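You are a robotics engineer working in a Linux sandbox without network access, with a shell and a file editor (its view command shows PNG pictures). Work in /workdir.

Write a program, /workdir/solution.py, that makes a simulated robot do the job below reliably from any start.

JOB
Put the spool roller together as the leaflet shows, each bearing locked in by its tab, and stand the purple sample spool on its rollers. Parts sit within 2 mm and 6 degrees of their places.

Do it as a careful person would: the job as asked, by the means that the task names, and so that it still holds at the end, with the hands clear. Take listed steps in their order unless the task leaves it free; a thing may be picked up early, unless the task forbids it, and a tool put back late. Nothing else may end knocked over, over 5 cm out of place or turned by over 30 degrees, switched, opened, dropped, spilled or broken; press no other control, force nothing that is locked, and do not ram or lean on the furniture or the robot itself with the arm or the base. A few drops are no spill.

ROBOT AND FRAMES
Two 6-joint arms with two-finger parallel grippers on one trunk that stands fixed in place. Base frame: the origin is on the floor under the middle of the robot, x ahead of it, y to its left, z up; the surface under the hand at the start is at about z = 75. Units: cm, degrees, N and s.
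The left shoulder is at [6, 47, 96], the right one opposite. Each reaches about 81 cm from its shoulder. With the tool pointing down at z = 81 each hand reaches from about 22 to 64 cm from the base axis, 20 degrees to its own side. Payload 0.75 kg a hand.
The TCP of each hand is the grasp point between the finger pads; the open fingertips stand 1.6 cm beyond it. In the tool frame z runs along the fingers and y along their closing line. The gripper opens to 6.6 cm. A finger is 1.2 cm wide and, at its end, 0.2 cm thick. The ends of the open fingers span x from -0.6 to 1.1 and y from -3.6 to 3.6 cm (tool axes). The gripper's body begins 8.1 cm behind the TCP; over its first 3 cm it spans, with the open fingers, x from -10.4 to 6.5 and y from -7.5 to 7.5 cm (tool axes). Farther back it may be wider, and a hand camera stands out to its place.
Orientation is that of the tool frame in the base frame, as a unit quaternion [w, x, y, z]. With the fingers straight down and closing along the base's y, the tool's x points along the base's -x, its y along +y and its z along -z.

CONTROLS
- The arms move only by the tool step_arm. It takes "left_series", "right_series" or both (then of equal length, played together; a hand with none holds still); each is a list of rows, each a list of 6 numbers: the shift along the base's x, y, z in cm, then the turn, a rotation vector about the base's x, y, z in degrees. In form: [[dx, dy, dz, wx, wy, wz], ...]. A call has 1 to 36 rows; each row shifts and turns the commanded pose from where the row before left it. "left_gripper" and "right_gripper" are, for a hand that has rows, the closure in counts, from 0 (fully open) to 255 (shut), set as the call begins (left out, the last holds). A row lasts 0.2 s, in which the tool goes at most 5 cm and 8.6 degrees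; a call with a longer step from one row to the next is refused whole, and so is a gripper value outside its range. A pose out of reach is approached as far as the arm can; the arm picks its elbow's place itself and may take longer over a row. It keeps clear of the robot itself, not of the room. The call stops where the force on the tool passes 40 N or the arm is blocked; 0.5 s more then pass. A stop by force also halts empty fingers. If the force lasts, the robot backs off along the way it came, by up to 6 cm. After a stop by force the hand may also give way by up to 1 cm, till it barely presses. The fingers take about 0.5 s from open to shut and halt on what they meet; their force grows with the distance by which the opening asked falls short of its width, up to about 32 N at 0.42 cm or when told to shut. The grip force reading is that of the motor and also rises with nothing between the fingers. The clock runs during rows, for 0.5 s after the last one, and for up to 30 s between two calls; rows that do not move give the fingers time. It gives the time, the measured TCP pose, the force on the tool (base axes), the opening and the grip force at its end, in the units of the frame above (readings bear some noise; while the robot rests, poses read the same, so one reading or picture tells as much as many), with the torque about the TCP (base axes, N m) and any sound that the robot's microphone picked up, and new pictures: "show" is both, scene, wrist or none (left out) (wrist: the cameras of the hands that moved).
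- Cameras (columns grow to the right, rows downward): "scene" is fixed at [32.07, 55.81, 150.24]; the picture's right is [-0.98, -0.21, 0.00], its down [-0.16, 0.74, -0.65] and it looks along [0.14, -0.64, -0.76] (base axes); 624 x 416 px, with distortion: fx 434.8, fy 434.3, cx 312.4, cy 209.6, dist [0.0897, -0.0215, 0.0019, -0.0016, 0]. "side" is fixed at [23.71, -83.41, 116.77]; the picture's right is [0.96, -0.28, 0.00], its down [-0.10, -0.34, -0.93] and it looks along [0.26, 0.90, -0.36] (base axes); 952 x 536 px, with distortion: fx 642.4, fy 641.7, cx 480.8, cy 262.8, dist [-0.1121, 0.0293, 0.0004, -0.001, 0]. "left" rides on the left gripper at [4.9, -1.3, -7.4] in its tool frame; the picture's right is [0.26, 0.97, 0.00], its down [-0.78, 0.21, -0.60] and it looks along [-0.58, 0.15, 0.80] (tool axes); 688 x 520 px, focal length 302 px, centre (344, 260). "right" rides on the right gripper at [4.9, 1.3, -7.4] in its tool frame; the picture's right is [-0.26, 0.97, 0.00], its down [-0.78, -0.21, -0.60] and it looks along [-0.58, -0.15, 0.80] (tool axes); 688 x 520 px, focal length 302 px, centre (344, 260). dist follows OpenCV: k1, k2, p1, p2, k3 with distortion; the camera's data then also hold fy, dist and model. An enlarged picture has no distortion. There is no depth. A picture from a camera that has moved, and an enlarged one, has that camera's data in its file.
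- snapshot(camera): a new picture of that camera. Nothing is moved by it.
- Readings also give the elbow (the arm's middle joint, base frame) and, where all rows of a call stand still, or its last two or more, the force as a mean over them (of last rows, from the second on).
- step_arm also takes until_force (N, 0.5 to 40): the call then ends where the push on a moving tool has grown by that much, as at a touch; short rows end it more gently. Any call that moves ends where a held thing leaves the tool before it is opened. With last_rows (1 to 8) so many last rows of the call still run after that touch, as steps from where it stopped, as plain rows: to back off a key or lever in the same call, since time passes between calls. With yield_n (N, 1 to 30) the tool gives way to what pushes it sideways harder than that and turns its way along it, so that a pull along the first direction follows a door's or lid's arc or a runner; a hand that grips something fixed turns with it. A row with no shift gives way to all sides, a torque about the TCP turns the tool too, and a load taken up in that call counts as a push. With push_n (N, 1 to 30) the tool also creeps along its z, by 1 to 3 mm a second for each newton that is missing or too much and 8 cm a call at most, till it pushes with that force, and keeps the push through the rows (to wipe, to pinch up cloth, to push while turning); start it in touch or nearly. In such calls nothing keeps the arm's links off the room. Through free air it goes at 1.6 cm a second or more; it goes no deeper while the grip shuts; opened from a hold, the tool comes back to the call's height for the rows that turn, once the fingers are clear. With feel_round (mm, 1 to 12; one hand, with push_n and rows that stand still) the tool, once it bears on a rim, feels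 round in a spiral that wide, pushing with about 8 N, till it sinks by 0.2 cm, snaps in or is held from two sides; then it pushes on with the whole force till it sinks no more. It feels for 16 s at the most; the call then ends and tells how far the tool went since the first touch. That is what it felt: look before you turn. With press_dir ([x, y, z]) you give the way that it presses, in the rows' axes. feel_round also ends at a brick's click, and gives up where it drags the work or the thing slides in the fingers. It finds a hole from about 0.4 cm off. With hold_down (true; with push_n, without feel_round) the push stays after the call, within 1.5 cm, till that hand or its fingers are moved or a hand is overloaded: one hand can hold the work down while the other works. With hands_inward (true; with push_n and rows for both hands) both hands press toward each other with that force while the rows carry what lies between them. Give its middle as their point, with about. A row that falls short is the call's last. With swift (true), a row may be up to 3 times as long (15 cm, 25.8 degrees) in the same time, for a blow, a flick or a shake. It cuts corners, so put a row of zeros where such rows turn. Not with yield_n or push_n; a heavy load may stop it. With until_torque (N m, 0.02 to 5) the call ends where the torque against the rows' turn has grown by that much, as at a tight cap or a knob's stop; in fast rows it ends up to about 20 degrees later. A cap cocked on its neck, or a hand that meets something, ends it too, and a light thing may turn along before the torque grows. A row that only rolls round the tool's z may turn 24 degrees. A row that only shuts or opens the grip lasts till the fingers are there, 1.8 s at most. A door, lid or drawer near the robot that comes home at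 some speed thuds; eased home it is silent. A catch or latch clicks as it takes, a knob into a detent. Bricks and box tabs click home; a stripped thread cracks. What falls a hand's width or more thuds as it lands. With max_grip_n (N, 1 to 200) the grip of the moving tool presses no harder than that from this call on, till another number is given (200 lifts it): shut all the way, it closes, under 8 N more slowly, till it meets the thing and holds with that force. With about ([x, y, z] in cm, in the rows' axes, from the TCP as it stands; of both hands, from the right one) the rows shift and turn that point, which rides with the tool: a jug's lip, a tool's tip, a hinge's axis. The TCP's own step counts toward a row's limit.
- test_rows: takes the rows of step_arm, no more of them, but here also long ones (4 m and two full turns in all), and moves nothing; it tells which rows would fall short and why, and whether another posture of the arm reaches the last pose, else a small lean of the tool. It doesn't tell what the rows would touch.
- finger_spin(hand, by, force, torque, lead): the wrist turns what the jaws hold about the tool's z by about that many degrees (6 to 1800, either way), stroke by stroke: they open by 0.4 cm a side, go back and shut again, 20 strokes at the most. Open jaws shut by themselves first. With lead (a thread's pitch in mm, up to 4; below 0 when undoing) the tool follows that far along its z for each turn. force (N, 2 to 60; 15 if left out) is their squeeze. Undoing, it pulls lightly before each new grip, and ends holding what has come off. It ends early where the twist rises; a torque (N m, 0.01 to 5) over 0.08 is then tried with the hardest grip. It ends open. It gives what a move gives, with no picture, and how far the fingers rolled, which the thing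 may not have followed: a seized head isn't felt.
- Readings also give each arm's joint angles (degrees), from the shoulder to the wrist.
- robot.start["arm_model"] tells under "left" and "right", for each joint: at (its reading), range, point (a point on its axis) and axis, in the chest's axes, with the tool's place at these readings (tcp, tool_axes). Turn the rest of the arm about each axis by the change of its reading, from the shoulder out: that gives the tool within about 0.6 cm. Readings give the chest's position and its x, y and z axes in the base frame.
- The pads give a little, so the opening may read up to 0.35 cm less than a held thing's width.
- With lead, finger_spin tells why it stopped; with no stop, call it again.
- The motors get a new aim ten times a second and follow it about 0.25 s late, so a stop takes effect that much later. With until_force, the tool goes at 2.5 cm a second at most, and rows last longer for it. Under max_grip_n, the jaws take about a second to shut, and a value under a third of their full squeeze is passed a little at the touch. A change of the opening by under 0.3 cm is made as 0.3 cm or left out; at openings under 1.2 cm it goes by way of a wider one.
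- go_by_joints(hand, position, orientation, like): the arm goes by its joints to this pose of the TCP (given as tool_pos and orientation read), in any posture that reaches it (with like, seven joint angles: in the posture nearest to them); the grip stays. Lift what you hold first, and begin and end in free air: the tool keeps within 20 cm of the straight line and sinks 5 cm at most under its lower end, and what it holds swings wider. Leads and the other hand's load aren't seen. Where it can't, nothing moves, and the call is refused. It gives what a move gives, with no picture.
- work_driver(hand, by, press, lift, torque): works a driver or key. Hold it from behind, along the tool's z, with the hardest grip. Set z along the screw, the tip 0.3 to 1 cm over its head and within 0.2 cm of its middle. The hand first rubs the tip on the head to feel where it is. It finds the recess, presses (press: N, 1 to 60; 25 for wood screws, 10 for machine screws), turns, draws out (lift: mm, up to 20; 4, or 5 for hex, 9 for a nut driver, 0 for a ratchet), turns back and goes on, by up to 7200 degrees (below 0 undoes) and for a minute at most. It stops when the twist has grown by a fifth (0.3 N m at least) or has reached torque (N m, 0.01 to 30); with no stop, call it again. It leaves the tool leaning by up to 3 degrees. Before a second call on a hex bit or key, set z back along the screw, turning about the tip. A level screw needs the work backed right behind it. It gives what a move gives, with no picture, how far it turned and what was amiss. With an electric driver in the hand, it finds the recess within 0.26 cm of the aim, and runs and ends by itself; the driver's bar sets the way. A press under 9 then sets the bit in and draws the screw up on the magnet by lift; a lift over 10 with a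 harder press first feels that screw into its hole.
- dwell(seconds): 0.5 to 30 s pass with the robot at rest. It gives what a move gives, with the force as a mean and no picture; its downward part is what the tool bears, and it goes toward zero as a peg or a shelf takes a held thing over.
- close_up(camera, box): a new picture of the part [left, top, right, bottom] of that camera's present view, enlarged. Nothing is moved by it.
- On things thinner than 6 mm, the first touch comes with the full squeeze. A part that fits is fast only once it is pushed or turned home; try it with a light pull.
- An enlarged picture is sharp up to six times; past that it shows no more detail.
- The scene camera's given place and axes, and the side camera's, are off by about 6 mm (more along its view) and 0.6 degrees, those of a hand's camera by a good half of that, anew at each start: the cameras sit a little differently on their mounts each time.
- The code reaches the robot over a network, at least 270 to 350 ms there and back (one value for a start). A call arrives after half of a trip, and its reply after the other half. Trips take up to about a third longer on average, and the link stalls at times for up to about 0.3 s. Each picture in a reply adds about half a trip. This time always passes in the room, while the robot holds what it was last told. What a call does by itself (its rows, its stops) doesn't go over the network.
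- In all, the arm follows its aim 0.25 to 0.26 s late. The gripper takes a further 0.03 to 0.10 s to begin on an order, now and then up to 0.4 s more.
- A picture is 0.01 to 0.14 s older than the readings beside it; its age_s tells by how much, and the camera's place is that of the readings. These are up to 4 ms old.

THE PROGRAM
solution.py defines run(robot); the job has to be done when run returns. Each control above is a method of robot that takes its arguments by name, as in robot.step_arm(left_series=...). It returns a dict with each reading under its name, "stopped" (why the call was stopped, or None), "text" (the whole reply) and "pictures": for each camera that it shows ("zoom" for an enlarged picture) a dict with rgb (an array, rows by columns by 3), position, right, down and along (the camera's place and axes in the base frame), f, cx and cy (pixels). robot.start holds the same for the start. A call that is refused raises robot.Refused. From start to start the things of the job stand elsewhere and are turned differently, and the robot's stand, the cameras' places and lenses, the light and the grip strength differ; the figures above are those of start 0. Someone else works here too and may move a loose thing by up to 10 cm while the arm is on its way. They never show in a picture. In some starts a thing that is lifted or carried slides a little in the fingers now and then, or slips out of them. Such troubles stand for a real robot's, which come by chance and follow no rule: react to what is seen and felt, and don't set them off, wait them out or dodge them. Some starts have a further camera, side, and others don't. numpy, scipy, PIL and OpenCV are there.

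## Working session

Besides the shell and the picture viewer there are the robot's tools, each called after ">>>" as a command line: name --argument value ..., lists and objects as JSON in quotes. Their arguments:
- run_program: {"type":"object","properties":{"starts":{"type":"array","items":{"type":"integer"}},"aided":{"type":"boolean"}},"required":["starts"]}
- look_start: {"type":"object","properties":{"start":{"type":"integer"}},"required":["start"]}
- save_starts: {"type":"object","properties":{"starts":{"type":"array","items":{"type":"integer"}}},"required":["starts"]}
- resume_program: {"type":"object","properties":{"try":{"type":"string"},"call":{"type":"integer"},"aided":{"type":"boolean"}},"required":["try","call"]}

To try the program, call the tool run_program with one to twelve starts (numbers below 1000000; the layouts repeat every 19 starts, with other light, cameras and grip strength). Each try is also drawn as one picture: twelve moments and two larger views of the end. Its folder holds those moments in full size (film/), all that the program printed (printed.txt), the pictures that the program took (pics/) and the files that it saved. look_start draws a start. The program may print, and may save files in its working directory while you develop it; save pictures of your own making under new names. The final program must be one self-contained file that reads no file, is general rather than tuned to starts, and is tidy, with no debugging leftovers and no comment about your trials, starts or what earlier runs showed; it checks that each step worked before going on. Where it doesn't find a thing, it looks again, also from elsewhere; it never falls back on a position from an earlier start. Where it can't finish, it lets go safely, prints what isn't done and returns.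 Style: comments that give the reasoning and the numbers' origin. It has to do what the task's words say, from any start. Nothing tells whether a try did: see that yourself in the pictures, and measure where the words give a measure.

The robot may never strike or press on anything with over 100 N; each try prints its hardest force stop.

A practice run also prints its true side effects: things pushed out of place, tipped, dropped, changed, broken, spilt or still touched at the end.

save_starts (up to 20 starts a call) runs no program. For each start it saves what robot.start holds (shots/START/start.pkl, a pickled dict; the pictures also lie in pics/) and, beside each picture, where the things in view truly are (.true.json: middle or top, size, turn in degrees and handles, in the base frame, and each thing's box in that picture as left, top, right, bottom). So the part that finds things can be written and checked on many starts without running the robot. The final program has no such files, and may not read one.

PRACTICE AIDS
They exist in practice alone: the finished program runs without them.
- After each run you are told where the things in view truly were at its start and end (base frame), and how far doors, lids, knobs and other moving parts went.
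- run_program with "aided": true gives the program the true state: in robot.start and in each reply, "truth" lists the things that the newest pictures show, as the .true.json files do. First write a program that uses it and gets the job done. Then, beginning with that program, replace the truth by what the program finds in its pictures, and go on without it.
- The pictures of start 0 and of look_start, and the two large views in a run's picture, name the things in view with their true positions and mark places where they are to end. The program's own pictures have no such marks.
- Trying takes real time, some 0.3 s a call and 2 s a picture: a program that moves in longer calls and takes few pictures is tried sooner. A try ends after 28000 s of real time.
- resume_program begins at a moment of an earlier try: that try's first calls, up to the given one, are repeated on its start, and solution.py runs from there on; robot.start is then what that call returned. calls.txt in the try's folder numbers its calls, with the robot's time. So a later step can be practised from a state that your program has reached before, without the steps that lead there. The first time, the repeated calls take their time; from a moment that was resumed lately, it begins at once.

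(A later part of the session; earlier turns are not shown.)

View /tmp/o.png

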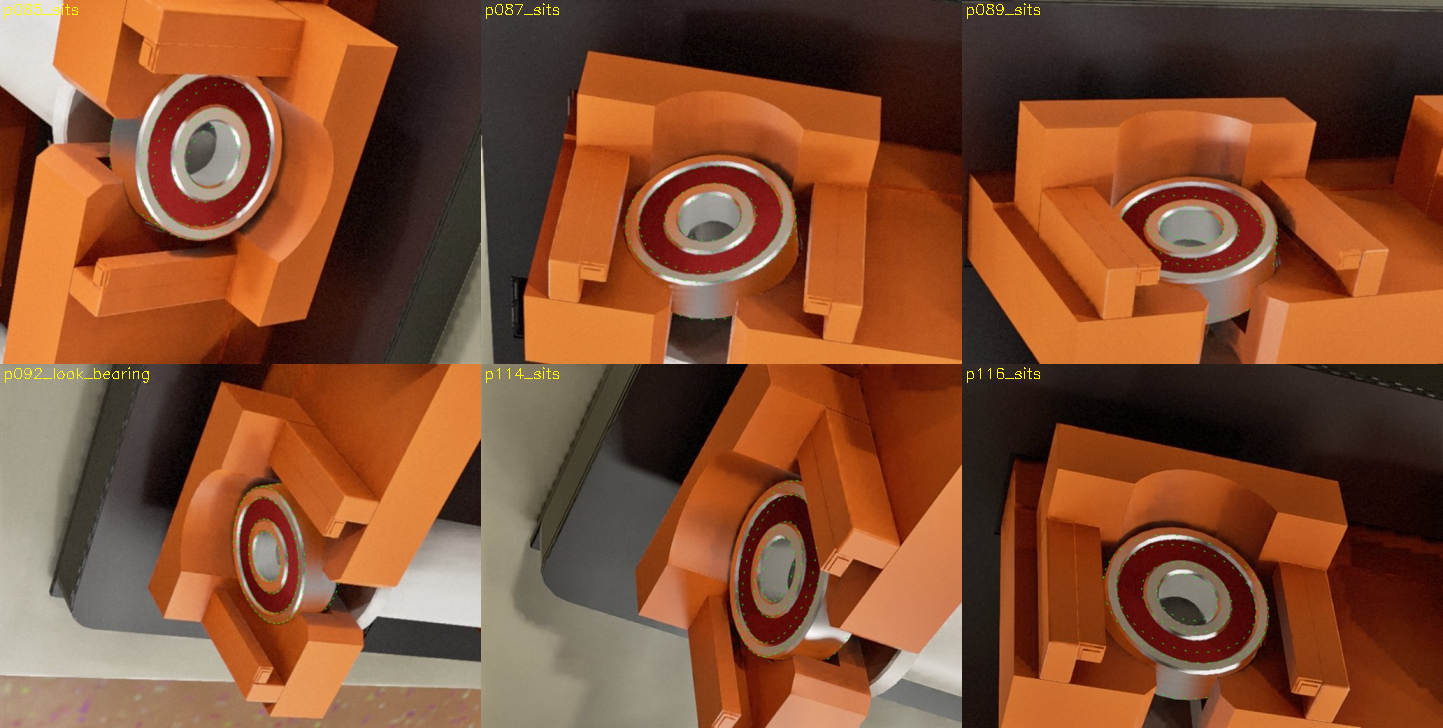

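```bash
cd /workdir/runs; for s in 76 77 79 81 82 84 85 86 87; do awk -v s=$s '/push_home/{printf "\n%s@%s:",s,$3} /^     push/{gsub(/[\[\]]/," "); if($2<0) printf " ||"; else printf " %s%.2f/%.2f",($4>0.3?"F"$4":":""),$8,$11}' 022_start$s/log.txt; done; echo; for s in 76 77 79 81 82 84 85 86 87; do awk -v s=$s '/push_home/{printf "\n%s@%s:",s,$3} /^     push/{gsub(/[\[\]]/," "); if($2>0 && $6<0.75 && n<5) {printf " (%5.2f %5.2f|%5.2f %5.2f)",$7,$9,$10,$12; n++}} /CP/{n=0}' 022_start$s/log.txt; done
```

```text
76@330: 1.87/2.18 1.50/1.86 1.14/1.55 0.82/1.24 0.65/1.17 0.53/0.98 0.51/0.85 0.39/0.61 0.38/0.49 0.39/0.37 0.45/0.30 F1:0.49/0.18 0.48/0.18 F1:0.41/0.17 0.46/0.18 F1:0.52/0.07 || 0.54/0.24 0.38/0.19 0.41/0.16 F2:0.45/0.10 || 0.40/0.24 0.33/0.26 F3.5:0.21/0.11 0.09/0.18 F3.5:0.14/0.14 ||
76@439: 2.14/1.89 2.00/1.64 1.72/1.28 1.61/0.95 1.40/0.60 1.38/0.53 1.34/0.52 F1:0.99/0.44 0.65/0.45 0.59/0.45 F1:0.53/0.44 || 0.65/0.50 0.56/0.43 0.48/0.38 0.53/0.37 F2:0.39/0.38 0.45/0.42 F2:0.17/0.39 0.16/0.34 F2:0.21/0.30 || 0.31/0.39 0.24/0.29 0.23/0.18 0.21/0.18 F3.5:0.19/0.18 || 0.38/0.42 0.30/0.21 0.15/0.20 0.11/0.22 F5:0.22/0.18 ||
77@331: 1.82/1.86 1.53/1.46 1.21/1.06 1.14/0.82 0.96/0.61 0.84/0.60 0.71/0.58 0.58/0.63 F1:0.52/0.57 0.40/0.55 0.39/0.52 F1:0.47/0.62 || 0.49/0.88 0.36/0.74 0.25/0.61 0.20/0.57 0.10/0.53 0.08/0.56 F2:0.08/0.51 || 0.15/0.71 0.08/0.62 0.07/0.58 F3.5:-0.03/0.38 0.07/0.37 F3.5:0.03/0.30 ||
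77@446: 1.88/1.67 1.60/1.28 1.30/0.89 1.05/0.68 0.87/0.53 0.77/0.46 0.63/0.42 0.47/0.35 0.39/0.31 0.36/0.26 F1:0.26/0.27 0.17/0.19 0.18/0.17 F1:0.23/0.13 || 0.37/0.15 0.26/0.09 0.24/0.11 F2:0.22/0.13 || 0.37/0.24 0.26/0.14 0.24/0.11 F3.5:0.20/0.09 ||
77@499: 0.58/0.50 0.34/0.33 0.19/0.20 0.20/0.20 F1:0.15/0.21 || 0.17/0.22 0.18/0.17 F2:0.13/0.20 ||
79@287: 1.91/2.10 1.60/1.81 1.27/1.48 0.95/1.18 0.81/1.03 0.72/0.92 0.58/0.75 0.46/0.66 0.39/0.48 0.37/0.51 F1:0.33/0.47 || 0.32/0.52 0.28/0.44 0.26/0.35 0.16/0.37 0.07/0.18 0.03/0.17 F2:0.05/0.14 ||
79@437: 1.93/1.82 1.50/1.49 1.07/1.15 0.83/0.97 0.66/0.79 0.51/0.62 0.43/0.54 0.43/0.50 F1:0.41/0.46 || 0.43/0.44 0.39/0.43 F2:0.37/0.40 || 0.48/0.40 0.42/0.43 F3.5:0.28/0.34 0.22/0.35 F3.5:0.20/0.05 0.16/0.11 F3.5:0.09/0.11 ||
81@420: 1.82/1.94 1.50/1.56 1.23/1.22 0.88/0.87 0.76/0.77 0.62/0.85 F1:0.29/0.75 0.19/0.84 F1:0.16/0.88 || 0.36/1.09 0.14/1.03 0.03/1.02 0.04/0.98 F2:0.07/0.97 || 0.12/0.98 0.03/0.93 -0.02/0.93 F3.5:-0.05/0.64 -0.01/0.63 F3.5:-0.00/0.32 -0.00/0.32 F3.5:-0.07/0.35 ||
81@528: 1.99/1.86 1.56/1.53 1.14/1.21 0.99/1.01 0.74/0.76 0.56/0.57 0.52/0.54 F1:0.50/0.41 0.50/0.51 F1:0.49/0.39 || 0.55/0.48 0.36/0.38 0.34/0.41 F2:0.41/0.35 || 0.29/0.38 0.31/0.38 F3.5:0.13/0.21 0.13/0.17 F3.5:0.09/0.19 ||
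82@357: 1.96/1.81 1.63/1.38 1.30/1.01 1.22/0.89 1.05/0.57 0.84/0.51 0.65/0.35 0.52/0.37 0.43/0.35 0.29/0.33 0.24/0.32 F1:0.15/0.37 || 0.22/0.42 0.22/0.36 F2:0.11/0.34 0.11/0.33 F2:0.14/0.30 || 0.18/0.30 0.11/0.14 0.08/0.15 F3.5:0.15/0.03 ||
82@467: 1.96/2.06 1.59/1.68 1.23/1.32 0.85/1.03 0.60/1.03 0.50/0.87 0.44/0.85 0.45/0.73 0.39/0.67 0.42/0.61 F1:0.34/0.55 0.33/0.42 0.28/0.42 F1:0.24/0.39 || 0.30/0.39 0.24/0.25 0.11/0.20 0.10/0.19 F2:0.11/0.17 ||
84@469: 1.82/2.06 1.44/1.72 1.08/1.37 0.75/1.05 0.58/0.88 0.47/0.72 0.45/0.54 0.48/0.49 F1:0.41/0.46 0.43/0.44 F1:0.43/0.43 || 0.46/0.50 0.47/0.45 F2:0.39/0.35 0.47/0.38 F2:0.42/0.33 || 0.54/0.42 0.51/0.41 F3.5:0.43/0.29 0.47/0.21 F3.5:0.32/0.09 0.31/0.14 F3.5:0.21/0.05 0.20/0.08 F3.5:0.18/0.05 ||
84@586: 1.96/2.01 1.62/1.70 1.38/1.29 1.17/0.92 1.09/0.76 1.00/0.58 0.89/0.51 0.80/0.41 0.65/0.44 0.58/0.41 0.53/0.39 F1:0.50/0.34 0.39/0.38 F1:0.37/0.15 0.34/0.19 F1:0.33/0.13 || 0.41/0.19 0.34/0.11 0.33/0.13 F2:0.37/0.07 || 0.57/0.19 0.47/0.10 0.42/0.05 0.40/0.03 F3.5:0.27/0.02 0.25/0.07 F3.5:0.27/0.01 ||
85@278: 1.79/1.86 1.48/1.49 1.19/1.04 1.06/0.87 0.97/0.65 0.88/0.51 0.81/0.39 0.73/0.37 0.59/0.36 0.45/0.37 0.39/0.28 0.31/0.05 0.29/0.04 F1:0.20/0.12 ||
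85@383: 1.82/1.99 1.44/1.65 1.06/1.30 0.90/1.15 0.62/0.96 0.49/0.77 0.46/0.59 0.52/0.54 F1:0.49/0.47 0.46/0.50 F1:0.49/0.45 || 0.34/0.33 0.36/0.24 F2:0.32/0.18 0.37/0.13 F2:0.26/0.15 0.26/0.14 F2:0.20/0.20 || 0.33/0.09 0.30/0.08 F3.5:0.25/0.14 || 0.25/0.20 0.17/0.21 F5:0.17/0.22 ||
86@304: 1.85/1.89 1.55/1.46 1.14/1.09 0.87/0.89 0.72/0.65 0.52/0.44 0.48/0.42 F1:0.46/0.41 || 0.51/0.38 0.46/0.27 0.44/0.26 F2:0.43/0.27 || 0.42/0.38 0.41/0.38 F3.5:0.30/0.24 0.24/0.20 0.21/0.05 0.17/0.05 F3.5:0.16/0.06 ||
86@413: 1.88/2.13 1.52/1.79 1.17/1.44 0.82/1.07 0.65/0.91 0.55/0.64 0.50/0.48 0.57/0.43 F1:0.59/0.34 || 0.57/0.60 0.42/0.43 0.38/0.43 F2:0.45/0.33 || 0.43/0.46 0.44/0.38 F3.5:0.35/0.26 0.15/0.13 0.12/0.17 F3.5:0.11/0.17 ||
87@342: 1.81/2.03 1.46/1.72 1.09/1.48 0.73/1.20 0.53/1.05 0.50/0.86 0.44/0.67 0.47/0.59 F1:0.45/0.47 0.37/0.45 0.32/0.39 0.30/0.32 0.35/0.25 F1:0.29/0.22 0.19/0.15 0.24/0.10 F1:0.20/0.13 ||
87@440: 1.94/1.96 1.61/1.65 1.34/1.28 1.10/0.98 1.00/0.85 0.90/0.74 0.71/0.57 0.64/0.46 0.59/0.46 F1:0.51/0.49 || 0.79/0.40 0.60/0.40 0.53/0.41 F2:0.43/0.47 || 0.68/0.66 0.58/0.54 0.55/0.48 0.43/0.43 0.40/0.46 F3.5:0.22/0.41 0.18/0.41 F3.5:0.16/0.34 0.18/0.20 0.21/0.12 F3.5:0.21/0.09 ||

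76@330: ( 0.00 -0.08|-0.03  0.01) ( 0.12  0.06| 0.10 -0.05) ( 0.12  0.06| 0.03 -0.03) ( 0.13  0.04|-0.13  0.04) ( 0.05 -0.07|-0.06 -0.03)
76@439: (-0.36 -0.02|-0.09  0.17) ( 0.05  0.01|-0.09 -0.03) ( 0.22 -0.02|-0.18 -0.05) (-0.04 -0.19|-0.04  0.08) ( 0.13  0.20| 0.07  0.08)
77@331: (-0.02  0.06|-0.21  0.05) (-0.05 -0.07|-0.17  0.04) (-0.06 -0.03| 0.11 -0.19) ( 0.07 -0.04|-0.10  0.07) ( 0.24  0.03|-0.03  0.14)
77@446: (-0.12 -0.09|-0.00 -0.05) ( 0.03 -0.08|-0.18 -0.16) (-0.05  0.09| 0.06 -0.05) (-0.01 -0.01| 0.00 -0.03) ( 0.06  0.02|-0.04  0.01)
77@499: (-0.11  0.04| 0.14  0.01) (-0.09 -0.00|-0.08  0.07) (-0.01 -0.07| 0.09 -0.06) ( 0.09 -0.08|-0.10 -0.15) ( 0.02 -0.02|-0.25 -0.17)
79@287: (-0.01 -0.05| 0.03 -0.06) (-0.03 -0.03| 0.00 -0.00) ( 0.06  0.03|-0.04  0.10) ( 0.09 -0.11|-0.06 -0.04) ( 0.20  0.01|-0.13 -0.05)
79@437: ( 0.04  0.02|-0.11  0.02) (-0.00  0.02| 0.01  0.01) ( 0.14  0.00|-0.03 -0.05) ( 0.16 -0.02| 0.02 -0.00) ( 0.20 -0.03|-0.20 -0.00)
81@420: ( 0.04  0.08|-0.11  0.18) (-0.32  0.07|-0.20  0.05) (-0.01 -0.19|-0.22  0.00) ( 0.19 -0.09|-0.07  0.02) ( 0.10  0.09|-0.01  0.09)
81@528: ( 0.09 -0.06|-0.03  0.02) ( 0.09 -0.11|-0.02 -0.16) ( 0.13 -0.10|-0.27  0.17) ( 0.20 -0.12| 0.20 -0.29) (-0.23 -0.25| 0.03  0.14)
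82@357: ( 0.06  0.05|-0.01 -0.15) (-0.05  0.09|-0.13  0.06) ( 0.01 -0.04|-0.08 -0.08) ( 0.02 -0.07| 0.09 -0.10) (-0.03 -0.12|-0.03 -0.04)
82@467: ( 0.06  0.03|-0.03  0.06) ( 0.14 -0.05| 0.13 -0.14) ( 0.12 -0.06|-0.06  0.01) ( 0.04 -0.01|-0.13  0.10) (-0.03 -0.08|-0.01  0.06)
84@469: ( 0.02  0.01|-0.02 -0.03) ( 0.12 -0.01| 0.07 -0.01) ( 0.27 -0.01|-0.07  0.06) (-0.07 -0.16|-0.05  0.02) (-0.07  0.09|-0.14 -0.10)
84@586: ( 0.06  0.10|-0.08  0.02) ( 0.03 -0.11|-0.24  0.12) (-0.02  0.00|-0.03 -0.04) ( 0.03  0.00| 0.07 -0.06) ( 0.00  0.05|-0.02 -0.02)
85@278: (-0.03  0.01| 0.07  0.09) ( 0.06 -0.01|-0.25 -0.01) (-0.01 -0.01|-0.27 -0.02) (-0.10 -0.00|-0.11  0.08) (-0.09 -0.02| 0.27 -0.08)
85@383: ( 0.17 -0.00|-0.04 -0.06) ( 0.16  0.03|-0.10 -0.05) ( 0.11 -0.05| 0.04 -0.08) ( 0.04  0.05|-0.10  0.07) ( 0.02  0.09|-0.08 -0.08)
86@304: ( 0.12 -0.11|-0.06 -0.03) (-0.04 -0.01|-0.06  0.06) ( 0.21  0.09|-0.10 -0.04) ( 0.17  0.09|-0.02 -0.12) (-0.14  0.12| 0.05  0.04)
86@413: ( 0.04  0.07| 0.06  0.08) ( 0.15 -0.05| 0.03 -0.08) ( 0.01 -0.32|-0.18 -0.03) (-0.17 -0.40|-0.18  0.21) ( 0.17  0.39| 0.06  0.05)
87@342: ( 0.09 -0.12|-0.01 -0.02) ( 0.13  0.03| 0.03  0.03) (-0.03 -0.07|-0.06 -0.01) (-0.09 -0.08|-0.05 -0.04) ( 0.03  0.02|-0.06 -0.05)
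87@440: (-0.07  0.08|-0.05  0.02) (-0.16 -0.08|-0.10  0.03) (-0.00 -0.12|-0.06 -0.00) ( 0.07 -0.00|-0.17 -0.04) ( 0.15  0.23|-0.09  0.37)
```

```bash
cd /workdir/dev; ls; wc -l src/*
```

```text
a1.py
a2.py
a3.py
base.py
base_fit.pkl
bearing_fit.pkl
build.sh
cal.pkl
cmp.py
cp.py
dbg.py
dev.py
e.py
e1.py
e10.py
e11.py
e12.py
e13.py
e14.py
e15.py
e16.py
e17.py
e2.py
e3.py
e4.py
e5.py
e6.py
e7.py
e8.py
e9.py
ed.py
fn.sh
frame_fit.pkl
full.py
geo.py
guide_fit.pkl
ld.py
lib.py
lint.py
m_fing.py
m_frame.py
m_rest.py
mont.py
off.py
olddev.py
quiet.py
rawof.py
roller_fit.pkl
shape.py
sm.py
spool_fit.pkl
src
src_bak1
src_bak2
src_bak3
src_bak4
t1.py
t10.py
t2.py
t3.py
t4.py
t5.py
t6.py
t7.py
t8.py
t9.py
tab_fit.pkl
truth.pkl
x.py
   108 src/10_geo.py
   361 src/20_shapes.py
   235 src/30_arm.py
   238 src/40_vision.py
   107 src/50_kinds.py
    59 src/60_calib.py
   279 src/70_cell.py
   134 src/80_plan.py
   149 src/85_hands.py
   392 src/90_job.py
  2062 total
```

```bash
cd /workdir/dev; cat src/10_geo* src/20_shapes*
```

```text
"""Put the spool roller together as the leaflet shows and stand the sample spool on it."""
import collections
import copy
import functools
import itertools
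import math

import cv2
import numpy as np
from scipy.ndimage import gaussian_filter1d
from scipy.spatial import ConvexHull

X, Y, UP = np.eye(3)
RAD = math.pi / 180


def rot(vector):
    """The rotation matrix of a rotation vector in degrees."""
    return cv2.Rodrigues(np.asarray(vector, float) * RAD)[0]


def rotvec(R):
    return cv2.Rodrigues(np.ascontiguousarray(R))[0].ravel() / RAD


def pose(turn=(0, 0, 0), at=(0, 0, 0)):
    """A 4 x 4 pose from a rotation (matrix or vector) and a place."""
    T = np.eye(4)
    T[:3, :3] = turn if np.ndim(turn) == 2 else rot(turn)
    T[:3, 3] = at
    return T


def inv(T):
    return pose(T[:3, :3].T, -T[:3, :3].T @ T[:3, 3])


def carry(T, points):
    return np.asarray(points) @ T[:3, :3].T + T[:3, 3]


def nudge(T, step):
    """T shifted by step[:3] and turned in place by step[3:], both along the outer axes."""
    return pose(rot(step[3:]) @ T[:3, :3], T[:3, 3] + step[:3])


def shifted(T, by):
    return pose(T[:3, :3], T[:3, 3] + by)


def back_off(T, by):
    return T @ pose(at=(0, 0, -by))


def about(pivot, turn, by=(0, 0, 0)):
    """The motion that turns about a point and then shifts."""
    return pose(turn, np.add(pivot, by)) @ pose(at=np.negative(pivot))


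def heading(T):
    return math.atan2(T[1, 0], T[0, 0]) / RAD


def level(T, z):
    """T set upright at that height."""
    return pose((0, 0, heading(T)), (*T[:2, 3], z))


def apart(T, T0):
    """The nudge that takes T0 to T."""
    return np.concatenate([T[:3, 3] - T0[:3, 3], rotvec(T[:3, :3] @ T0[:3, :3].T)])


def unit(v):
    return v / (np.linalg.norm(v, axis=-1, keepdims=True) + 1e-12)


def norm(v):
    return float(np.linalg.norm(v))


def angle(a, b):
    return math.acos(np.clip(unit(a) @ unit(b), -1, 1)) / RAD


def spread(sigmas, T=None, pivot=None):
    """The covariance of a nudge of T, from deviations along and about the axes of pivot."""
    cov = np.diag(np.square(sigmas, dtype=float))
    if T is None:
        return cov
    pivot = T if pivot is None else pivot
    A = np.kron(np.eye(2), pivot[:3, :3])
    A[:3, 3:] = np.cross(pivot[:3, :3].T, T[:3, 3] - pivot[:3, 3]).T * RAD
    return A @ cov @ A.T


def blurred(info, cov):
    """What is left of an information matrix once an error of covariance cov is added."""
    return info - info @ np.linalg.solve(info + np.linalg.inv(cov), info)


def fuse(expected, cov, seen, info):
    """Weigh a pose seen against one expected; gives the result and their misfit in deviations."""
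    miss = apart(seen, expected)
    step = np.linalg.solve(np.linalg.inv(cov) + info, info @ miss)
    return nudge(expected, step), math.sqrt(max(0.0, miss @ blurred(info, cov) @ miss))


AXES = {'x': (1, 2, 0), 'y': (2, 0, 1), 'z': (0, 1, 2)}


def lift(axis, flat, height):
    """Points in space from points in the plane across an axis."""
    points = np.zeros((len(flat), 3))
    a, b, c = AXES[axis]
    points[:, a], points[:, b], points[:, c] = flat[:, 0], flat[:, 1], height
    return points


def polygon(centre, radius, corners):
    turn = (np.arange(corners) + 0.5) * 2 * np.pi / corners
    return np.c_[np.cos(turn), np.sin(turn)] * radius + centre


def hull(points):
    """The planes (normal, distance) of the convex body round these points."""
    return np.unique(np.round(ConvexHull(points).equations * [1, 1, 1, -1], 6) + 0.0, axis=0)


def drum(axis, centre, radius, start, end):
    flat = polygon(centre, radius, 48 if radius > 3 else 24)
    return hull(np.vstack([lift(axis, flat, start), lift(axis, flat, end)]))


class Shape:
    """A body of convex pieces, each less an optional convex cut, with points along its edges."""

    face = None

    def __init__(self, spacing):
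        self.spacing = spacing
        self.pieces, self.drums, self.lines = [], [], []

    def line(self, a, b, drawn=False):
        a, b = np.array(a, float), np.array(b, float)
        n = max(1, round(norm(b - a) / self.spacing))
        self.lines.append((a + np.outer((np.arange(n) + 0.5) / n, b - a),
                           np.tile(unit(b - a), (n, 1)), np.full(n, drawn)))

    def circle(self, axis, centre, radius, height, drawn=False):
        rim = polygon(0, 1, max(12, round(2 * np.pi * radius / self.spacing)))
        self.lines.append((lift(axis, rim * radius + centre, height),
                           lift(axis, rim[:, ::-1] * [-1, 1], 0), np.full(len(rim), drawn)))

    def loft(self, bottom, top, cut=None, edges=True):
        self.pieces.append((hull(np.vstack([bottom, top])), cut))
        for i in range(len(top) if edges else 0):
            self.line(bottom[i - 1], bottom[i])
            self.line(top[i - 1], top[i])
            self.line(bottom[i], top[i])

    def prism(self, axis, corners, start, end, **options):
        corners = np.array(corners, float)
        self.loft(lift(axis, corners, start), lift(axis, corners, end), **options)

    def box(self, x0, x1, y0, y1, z0, z1, **options):
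        self.prism('z', [(x0, y0), (x1, y0), (x1, y1), (x0, y1)], z0, z1, **options)

    def cylinder(self, axis, centre, radius, start, end, cut=None, rims=True):
        self.pieces.append((drum(axis, centre, radius, start, end), cut))
        for height in (start, end) if rims else ():
            self.circle(axis, centre, radius, height)
        n = max(2, round(abs(end - start) / self.spacing))
        self.drums.append((axis, np.array(centre, float), radius,
                           start + (np.arange(n) + 0.5) / n * (end - start)))

    def done(self):
        """Keep the points on real edges: a small ring round those is not half full, nor all."""
        points, tangents, drawn = map(np.concatenate, zip(*self.lines))
        a = unit(np.cross(tangents, np.eye(3)[np.abs(tangents).argmin(1)]))
        ring = polygon(0, 1, 16)
        ring = a[:, None] * ring[:, :1] + np.cross(tangents, a)[:, None] * ring[:, 1:]
        solid = self.distance(points[:, None] + 0.03 * ring) < 1e-6
        count = solid.sum(1)
        keep = drawn | ((count > 0) & (count <= 6)) | ((count >= 10) & (count <= 14))
        first = np.unique(np.round(points / 0.02).astype(int), axis=0, return_index=True)[1]
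        keep &= np.isin(np.arange(len(points)), first)
        self.points, self.tangents = points[keep], tangents[keep]
        self.outward = unit((ring * ~solid[..., None]).sum(1)[keep])
        self.skin = np.vstack([self.points] + [
            lift(axis, polygon(centre, radius, 12), height)
            for axis, centre, radius, heights in self.drums for height in heights[::4]])
        self.low, self.high = self.skin.min(0), self.skin.max(0)
        self.centre = (self.low + self.high) / 2
        self.radius = np.linalg.norm(self.skin - self.centre, axis=1).max()
        return self

    def distance(self, points):
        """How far points lie outside the body; too little off corners, which errs safe."""
        nearest = np.full(points.shape[:-1], np.inf)
        for planes, cut in self.pieces:
            d = (points @ planes[:, :3].T - planes[:, 3]).max(-1)
            if cut is not None:
                d = np.maximum(d, -(points @ cut[:, :3].T - cut[:, 3]).max(-1))
            nearest = np.minimum(nearest, d)
        return nearest

    def nearest(self, points, far):
        """The least distance of these points, if it is under far."""
        near = points[((points > self.low - far) & (points < self.high + far)).all(1)]
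        return min(far, self.distance(near).min()) if len(near) else far

    def edges(self, eye):
        """Points, tangents and outward ways of all edges, with the round sides seen from eye."""
        found = [(self.points, self.tangents, self.outward)]
        for axis, centre, radius, heights in self.drums:
            x, y = eye[list(AXES[axis][:2])] - centre
            for side in (-1, 1):
                turn = math.atan2(y, x) + side * math.acos(radius / max(radius, math.hypot(x, y)))
                way = np.tile([math.cos(turn), math.sin(turn)], (len(heights), 1))
                found.append((lift(axis, centre + radius * way, heights),
                              lift(axis, 0 * way, 1), lift(axis, 0.1 * way, 0)))
        return map(np.concatenate, zip(*found))

    def hides(self, eye, points):
        """Which of the sight lines from eye to points pass through the body."""
        rays = (points - eye).astype(np.float32)
        along = np.clip(rays @ (self.centre - eye) / (rays * rays).sum(1), 0, 1)
        near = np.linalg.norm(eye + along[:, None] * rays - self.centre, axis=1) < self.radius + 0.3
        hidden = np.zeros(len(points), bool)

        def span(planes, rays):
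            slope = planes[:, :3].astype(np.float32) @ rays.T + np.float32(1e-12)
            t = (planes[:, 3] - planes[:, :3] @ eye).astype(np.float32)[:, None] / slope
            return np.where(slope < 0, t, 0).max(0), np.where(slope > 0, t, 1).min(0).clip(max=1)

        for planes, cut in self.pieces:
            left = np.flatnonzero(near & ~hidden)
            if not len(left):
                break
            enter, leave = span(planes, rays[left])
            hit = enter < leave
            if cut is not None and hit.any():
                cut_enter, cut_leave = span(cut, rays[left[hit]])
                hit[hit] = (cut_enter > enter[hit]) | (cut_leave < leave[hit])
            hidden[left[hit]] = True
        return hidden


class Group:
    """Several (shape, pose) as one rigid shape, to be fitted to a picture together."""

    face = None

    def __init__(self, members):
        self.members = members
        skin = np.vstack([carry(T, shape.skin) for shape, T in members])
        self.centre = (skin.min(0) + skin.max(0)) / 2
        self.radius = np.linalg.norm(skin - self.centre, axis=1).max()

    def edges(self, eye):
        found = []
        for shape, T in self.members:
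            points, tangents, outward = shape.edges(carry(inv(T), eye))
            found.append((carry(T, points), tangents @ T[:3, :3].T, outward @ T[:3, :3].T))
        return map(np.concatenate, zip(*found))

    def hides(self, eye, points):
        return np.any([shape.hides(carry(inv(T), eye), carry(inv(T), points)) for shape, T in self.members], axis=0)


def clearance(bodies, others, far=1.0):
    """The least gap between two lists of (shape, pose) and to the table, if it is under far."""
    for shape, T in bodies:
        middle = carry(T, shape.centre)
        if middle[2] - shape.radius < TABLE + far:
            far = min(far, (shape.skin @ T[2, :3]).min() + T[2, 3] - TABLE)
        for other, U in others:
            if far > 0 and norm(carry(U, other.centre) - middle) < shape.radius + other.radius + far:
                between = inv(U) @ T
                far = other.nearest(carry(between, shape.skin), far)
                far = shape.nearest(carry(inv(between), other.skin), far)
    return far


TABLE, TRAY_FLOOR = 75.0, 75.4
SEAT_X, SEAT_Z = 3.0, 3.4
SLOT_Y, SLOT_FLOOR, BASE_TOP = 3.65, 0.4, 1.3
HOLE_X = -5.64


def frame_shape():
    """Origin under the middle of the plate; x along it, y toward the housings, z up."""
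    s = Shape(0.25)
    t = 0.567
    s.box(-5.2, 5.2, -t, t, 0, 1.4)
    for m in (-1, 1):
        c, seat = m * SEAT_X, (SEAT_Z, m * SEAT_X)
        pocket = drum('y', seat, 1.12, t - 0.72, 3)
        for k, end in ((m, m * 5.2), (-m, 0)):
            s.prism('y', [(1.4, end), (5, end), (5, c + k * 0.587), (4.8, c + k * 0.417),
                          (1.4, c + k * 0.417)], -t, t, cut=pocket)
            s.box(c + k * 1.525, c + k * 1.9, t, 1.189, 2.8, 4.98)
            s.box(c + k * 1.213, c + k * 1.525, 0.93, 1.189, 2.8, 4.98)
            s.line((c + k * 0.934, t, 2.8), (c + k * 0.934, 1.937, 2.8))
        s.box(c - 0.417, c + 0.417, -t, t, 1.4, 2.98, cut=pocket)
        s.box(c - 1.9, c + 1.9, t, 1.937, 1.9, 2.8, cut=drum('y', seat, 1.11, t - 0.01, 3))
        for radius, y in ((1.12, t), (1.12, t - 0.72), (1.11, 1.937)):
            s.circle('y', seat, radius, y)
    return s.done()


def tab_shape():
    """Origin under the middle of the blade; x along its width, z up to the rounded head."""
    s = Shape(0.15)
    s.prism('x', [(-0.1, 0), (0.1, 0), (0.15, 0.13), (0.15, 2.4), (-0.15, 2.4), (-0.15, 0.13)], -1.5, 1.5)
    r = 0.1
    low, high = np.array([-1.1, -0.6, 2.4]) + r, np.array([1.1, 0.6, 3.6]) - r
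    for axis, (a, b, c) in AXES.items():
        grown = np.eye(3)[c] * r
        s.box(*np.c_[low - grown, high + grown].ravel(), edges=False)
        for centre in itertools.product((low[a], high[a]), (low[b], high[b])):
            s.cylinder(axis, centre, r, low[c], high[c], rims=False)
    return s.done()


def bearing_shape():
    """A 608 bearing about the y axis, with the rims of its red seal."""
    s = Shape(0.15)
    s.face = Y
    s.cylinder('y', (0, 0), 1.1, -0.35, 0.35, cut=drum('y', (0, 0), 0.4, -1, 1))
    for y, radius in itertools.product((-0.35, 0.35), (0.4, 0.6, 0.925)):
        s.circle('y', (0, 0), radius, y, drawn=True)
    return s.done()


def roller_shape():
    """Body, flanges and stubs about the y axis."""
    s = Shape(0.2)
    s.cylinder('y', (0, 0), 0.9, -2.7, 2.7)
    for m in (-1, 1):
        s.cylinder('y', (0, 0), 1.3, m * 2.7, m * 3.0)
        s.cylinder('y', (0, 0), 0.39, m * 3.0, m * 4.15)
    return s.done()


def guide_shape():
    """Origin under the post; the ring's axis lies along x."""
    s = Shape(0.15)
    s.box(-0.5, 0.5, -0.6, 0.6, 0, 2.9)
    s.cylinder('x', (0, 3.6), 1.0, -0.5, 0.5, cut=drum('x', (0, 3.6), 0.45, -1, 1))
    for x in (-0.5, 0.5):
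        s.circle('x', (0, 3.6), 0.45, x)
    return s.done()


def base_shape():
    """Origin under the middle; the slots run along x, and the square hole lies at -x."""
    s = Shape(0.3)
    s.box(-6.6, 6.6, -6.5, 6.5, 0, SLOT_FLOOR, edges=False)
    for m in (-1, 1):
        for y0, y1 in ((0.62, 3.03), (4.27, 6.5)):
            s.box(-6.6, 6.6, m * y0, m * y1, 0, BASE_TOP, edges=False)
        for k in (-1, 1):
            s.box(k * 5.24, k * 6.6, m * 3.03, m * 4.27, 0, BASE_TOP, edges=False)
            s.line((k * 5.24, m * 3.03, BASE_TOP), (k * 5.24, m * 4.27, BASE_TOP))
            s.line((-5.24, m * (SLOT_Y + k * 0.62), BASE_TOP), (5.24, m * (SLOT_Y + k * 0.62), BASE_TOP))
        s.box(m * 6.6, HOLE_X + m * 0.52, -0.62, 0.62, 0, BASE_TOP, edges=False)
        s.line((HOLE_X - 0.52, m * 0.62, BASE_TOP), (HOLE_X + 0.52, m * 0.62, BASE_TOP))
        s.line((HOLE_X + m * 0.52, -0.62, BASE_TOP), (HOLE_X + m * 0.52, 0.62, BASE_TOP))
        for z in (0, BASE_TOP):
            s.line((m * 6.6, -5.9, z), (m * 6.6, 5.9, z), drawn=True)
            s.line((-6, m * 6.5, z), (6, m * 6.5, z), drawn=True)
    return s.done()


def spool_shape():
    """Flanges and wound filament about the y axis."""
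    s = Shape(0.5)
    hub = drum('y', (0, 0), 2.7, -4, 4)
    s.cylinder('y', (0, 0), 5.7, -2.21, 2.21, cut=hub)
    for m in (-1, 1):
        s.cylinder('y', (0, 0), 6.6, m * 2.21, m * 2.5, cut=hub)
        s.circle('y', (0, 0), 2.7, m * 2.5)
    return s.done()


def rails_shape(inner, outer, half_length, height):
    """Two low rails along y, on which a round part lies."""
    s = Shape(0.25)
    for m in (-1, 1):
        s.box(m * inner, m * outer, -half_length, half_length, 0, height)
    return s.done()


def holder_shape(half_x, half_y, wall, height):
    """A low wall round the place of a part on a tray."""
    s = Shape(0.25)
    for m in (-1, 1):
        s.box(-half_x - wall, half_x + wall, m * half_y, m * (half_y + wall), 0, height)
        s.box(m * half_x, m * (half_x + wall), -half_y, half_y, 0, height)
    return s.done()


# Cross-sections of a finger in the tool's axes, from the tip back: z, x from and to, y from and to.
# Its inner face leans, so the tip touches first.
FINGER = [(1.6, -0.145, 0.85, 0, 0.155), (-2.5, -1.65, 1.64, 0.4, 2.0),
          (-3.6, -2.6, 2.6, 0.5, 3.1), (-8.1, -2.7, 2.7, 0.9, 3.6)]


def finger_sections(side, gap=0.0):
    return [np.array([(x1, y0, z), (x0, y0, z), (x0, y1, z), (x1, y1, z)]) * [1, side, 1] + [0, side * gap / 2, 0]
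            for z, x0, x1, y0, y1 in FINGER]


def finger_shape(side):
    s = Shape(0.2)
    sections = finger_sections(side)
    s.loft(*sections[:2])
    s.spacing = 1.0
    s.loft(np.vstack(sections[1:3]), sections[3], edges=False)
    for i, k in itertools.product(range(4), (2, 3)):
        s.line(sections[k][i], sections[k][i - 1], drawn=True)
        s.line(sections[k][i], sections[k - 1][i], drawn=True)
    return s.done()


def fingertips_shape(gap):
    """The ends of both fingers, whose straight edges show where the camera sits."""
    s = Shape(0.15)
    for side in (-1, 1):
        tip, middle = finger_sections(side, gap)[:2]
        s.loft(tip, middle, edges=False)
        for i in range(4):
            s.line(tip[i - 1], tip[i], drawn=True)
            s.line(tip[i], tip[i] + 0.7 * (middle[i] - tip[i]), drawn=True)
    return s.done()


def palm_shape():
    """The gripper's body, its camera and the wrist."""
    s = Shape(0.8)
    s.box(-2.4, 2.4, -7.6, 7.6, -10.4, -7.7)
    s.box(2.4, 6.6, -2.5, 2.5, -9.9, -7.1)
    s.box(-10.8, 3, -2.7, 2.7, -14.4, -9.9)
    s.box(-4, 4, -4, 4, -24, -14.4)
    return s.done()


def block(*bounds):
    s = Shape(2.0)
    s.box(*bounds)
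    return s.done()


def tray_shape():
    s = holder_shape(9.5, 16.0, 0.5, 0.9)
    s.box(-10, 10, -16.5, 16.5, -0.4, 0, edges=False)
    return s


FINGERS = {side: finger_shape(side) for side in (-1, 1)}
PALM = palm_shape()
FOREARM_BODY = block(-3, 3, -3, 3, 0, 30)
STAND = block(0, 12.5, -60, 60, 76, 92)
CLUTTER = block(20, 24, -60, 60, TABLE, 100)
```

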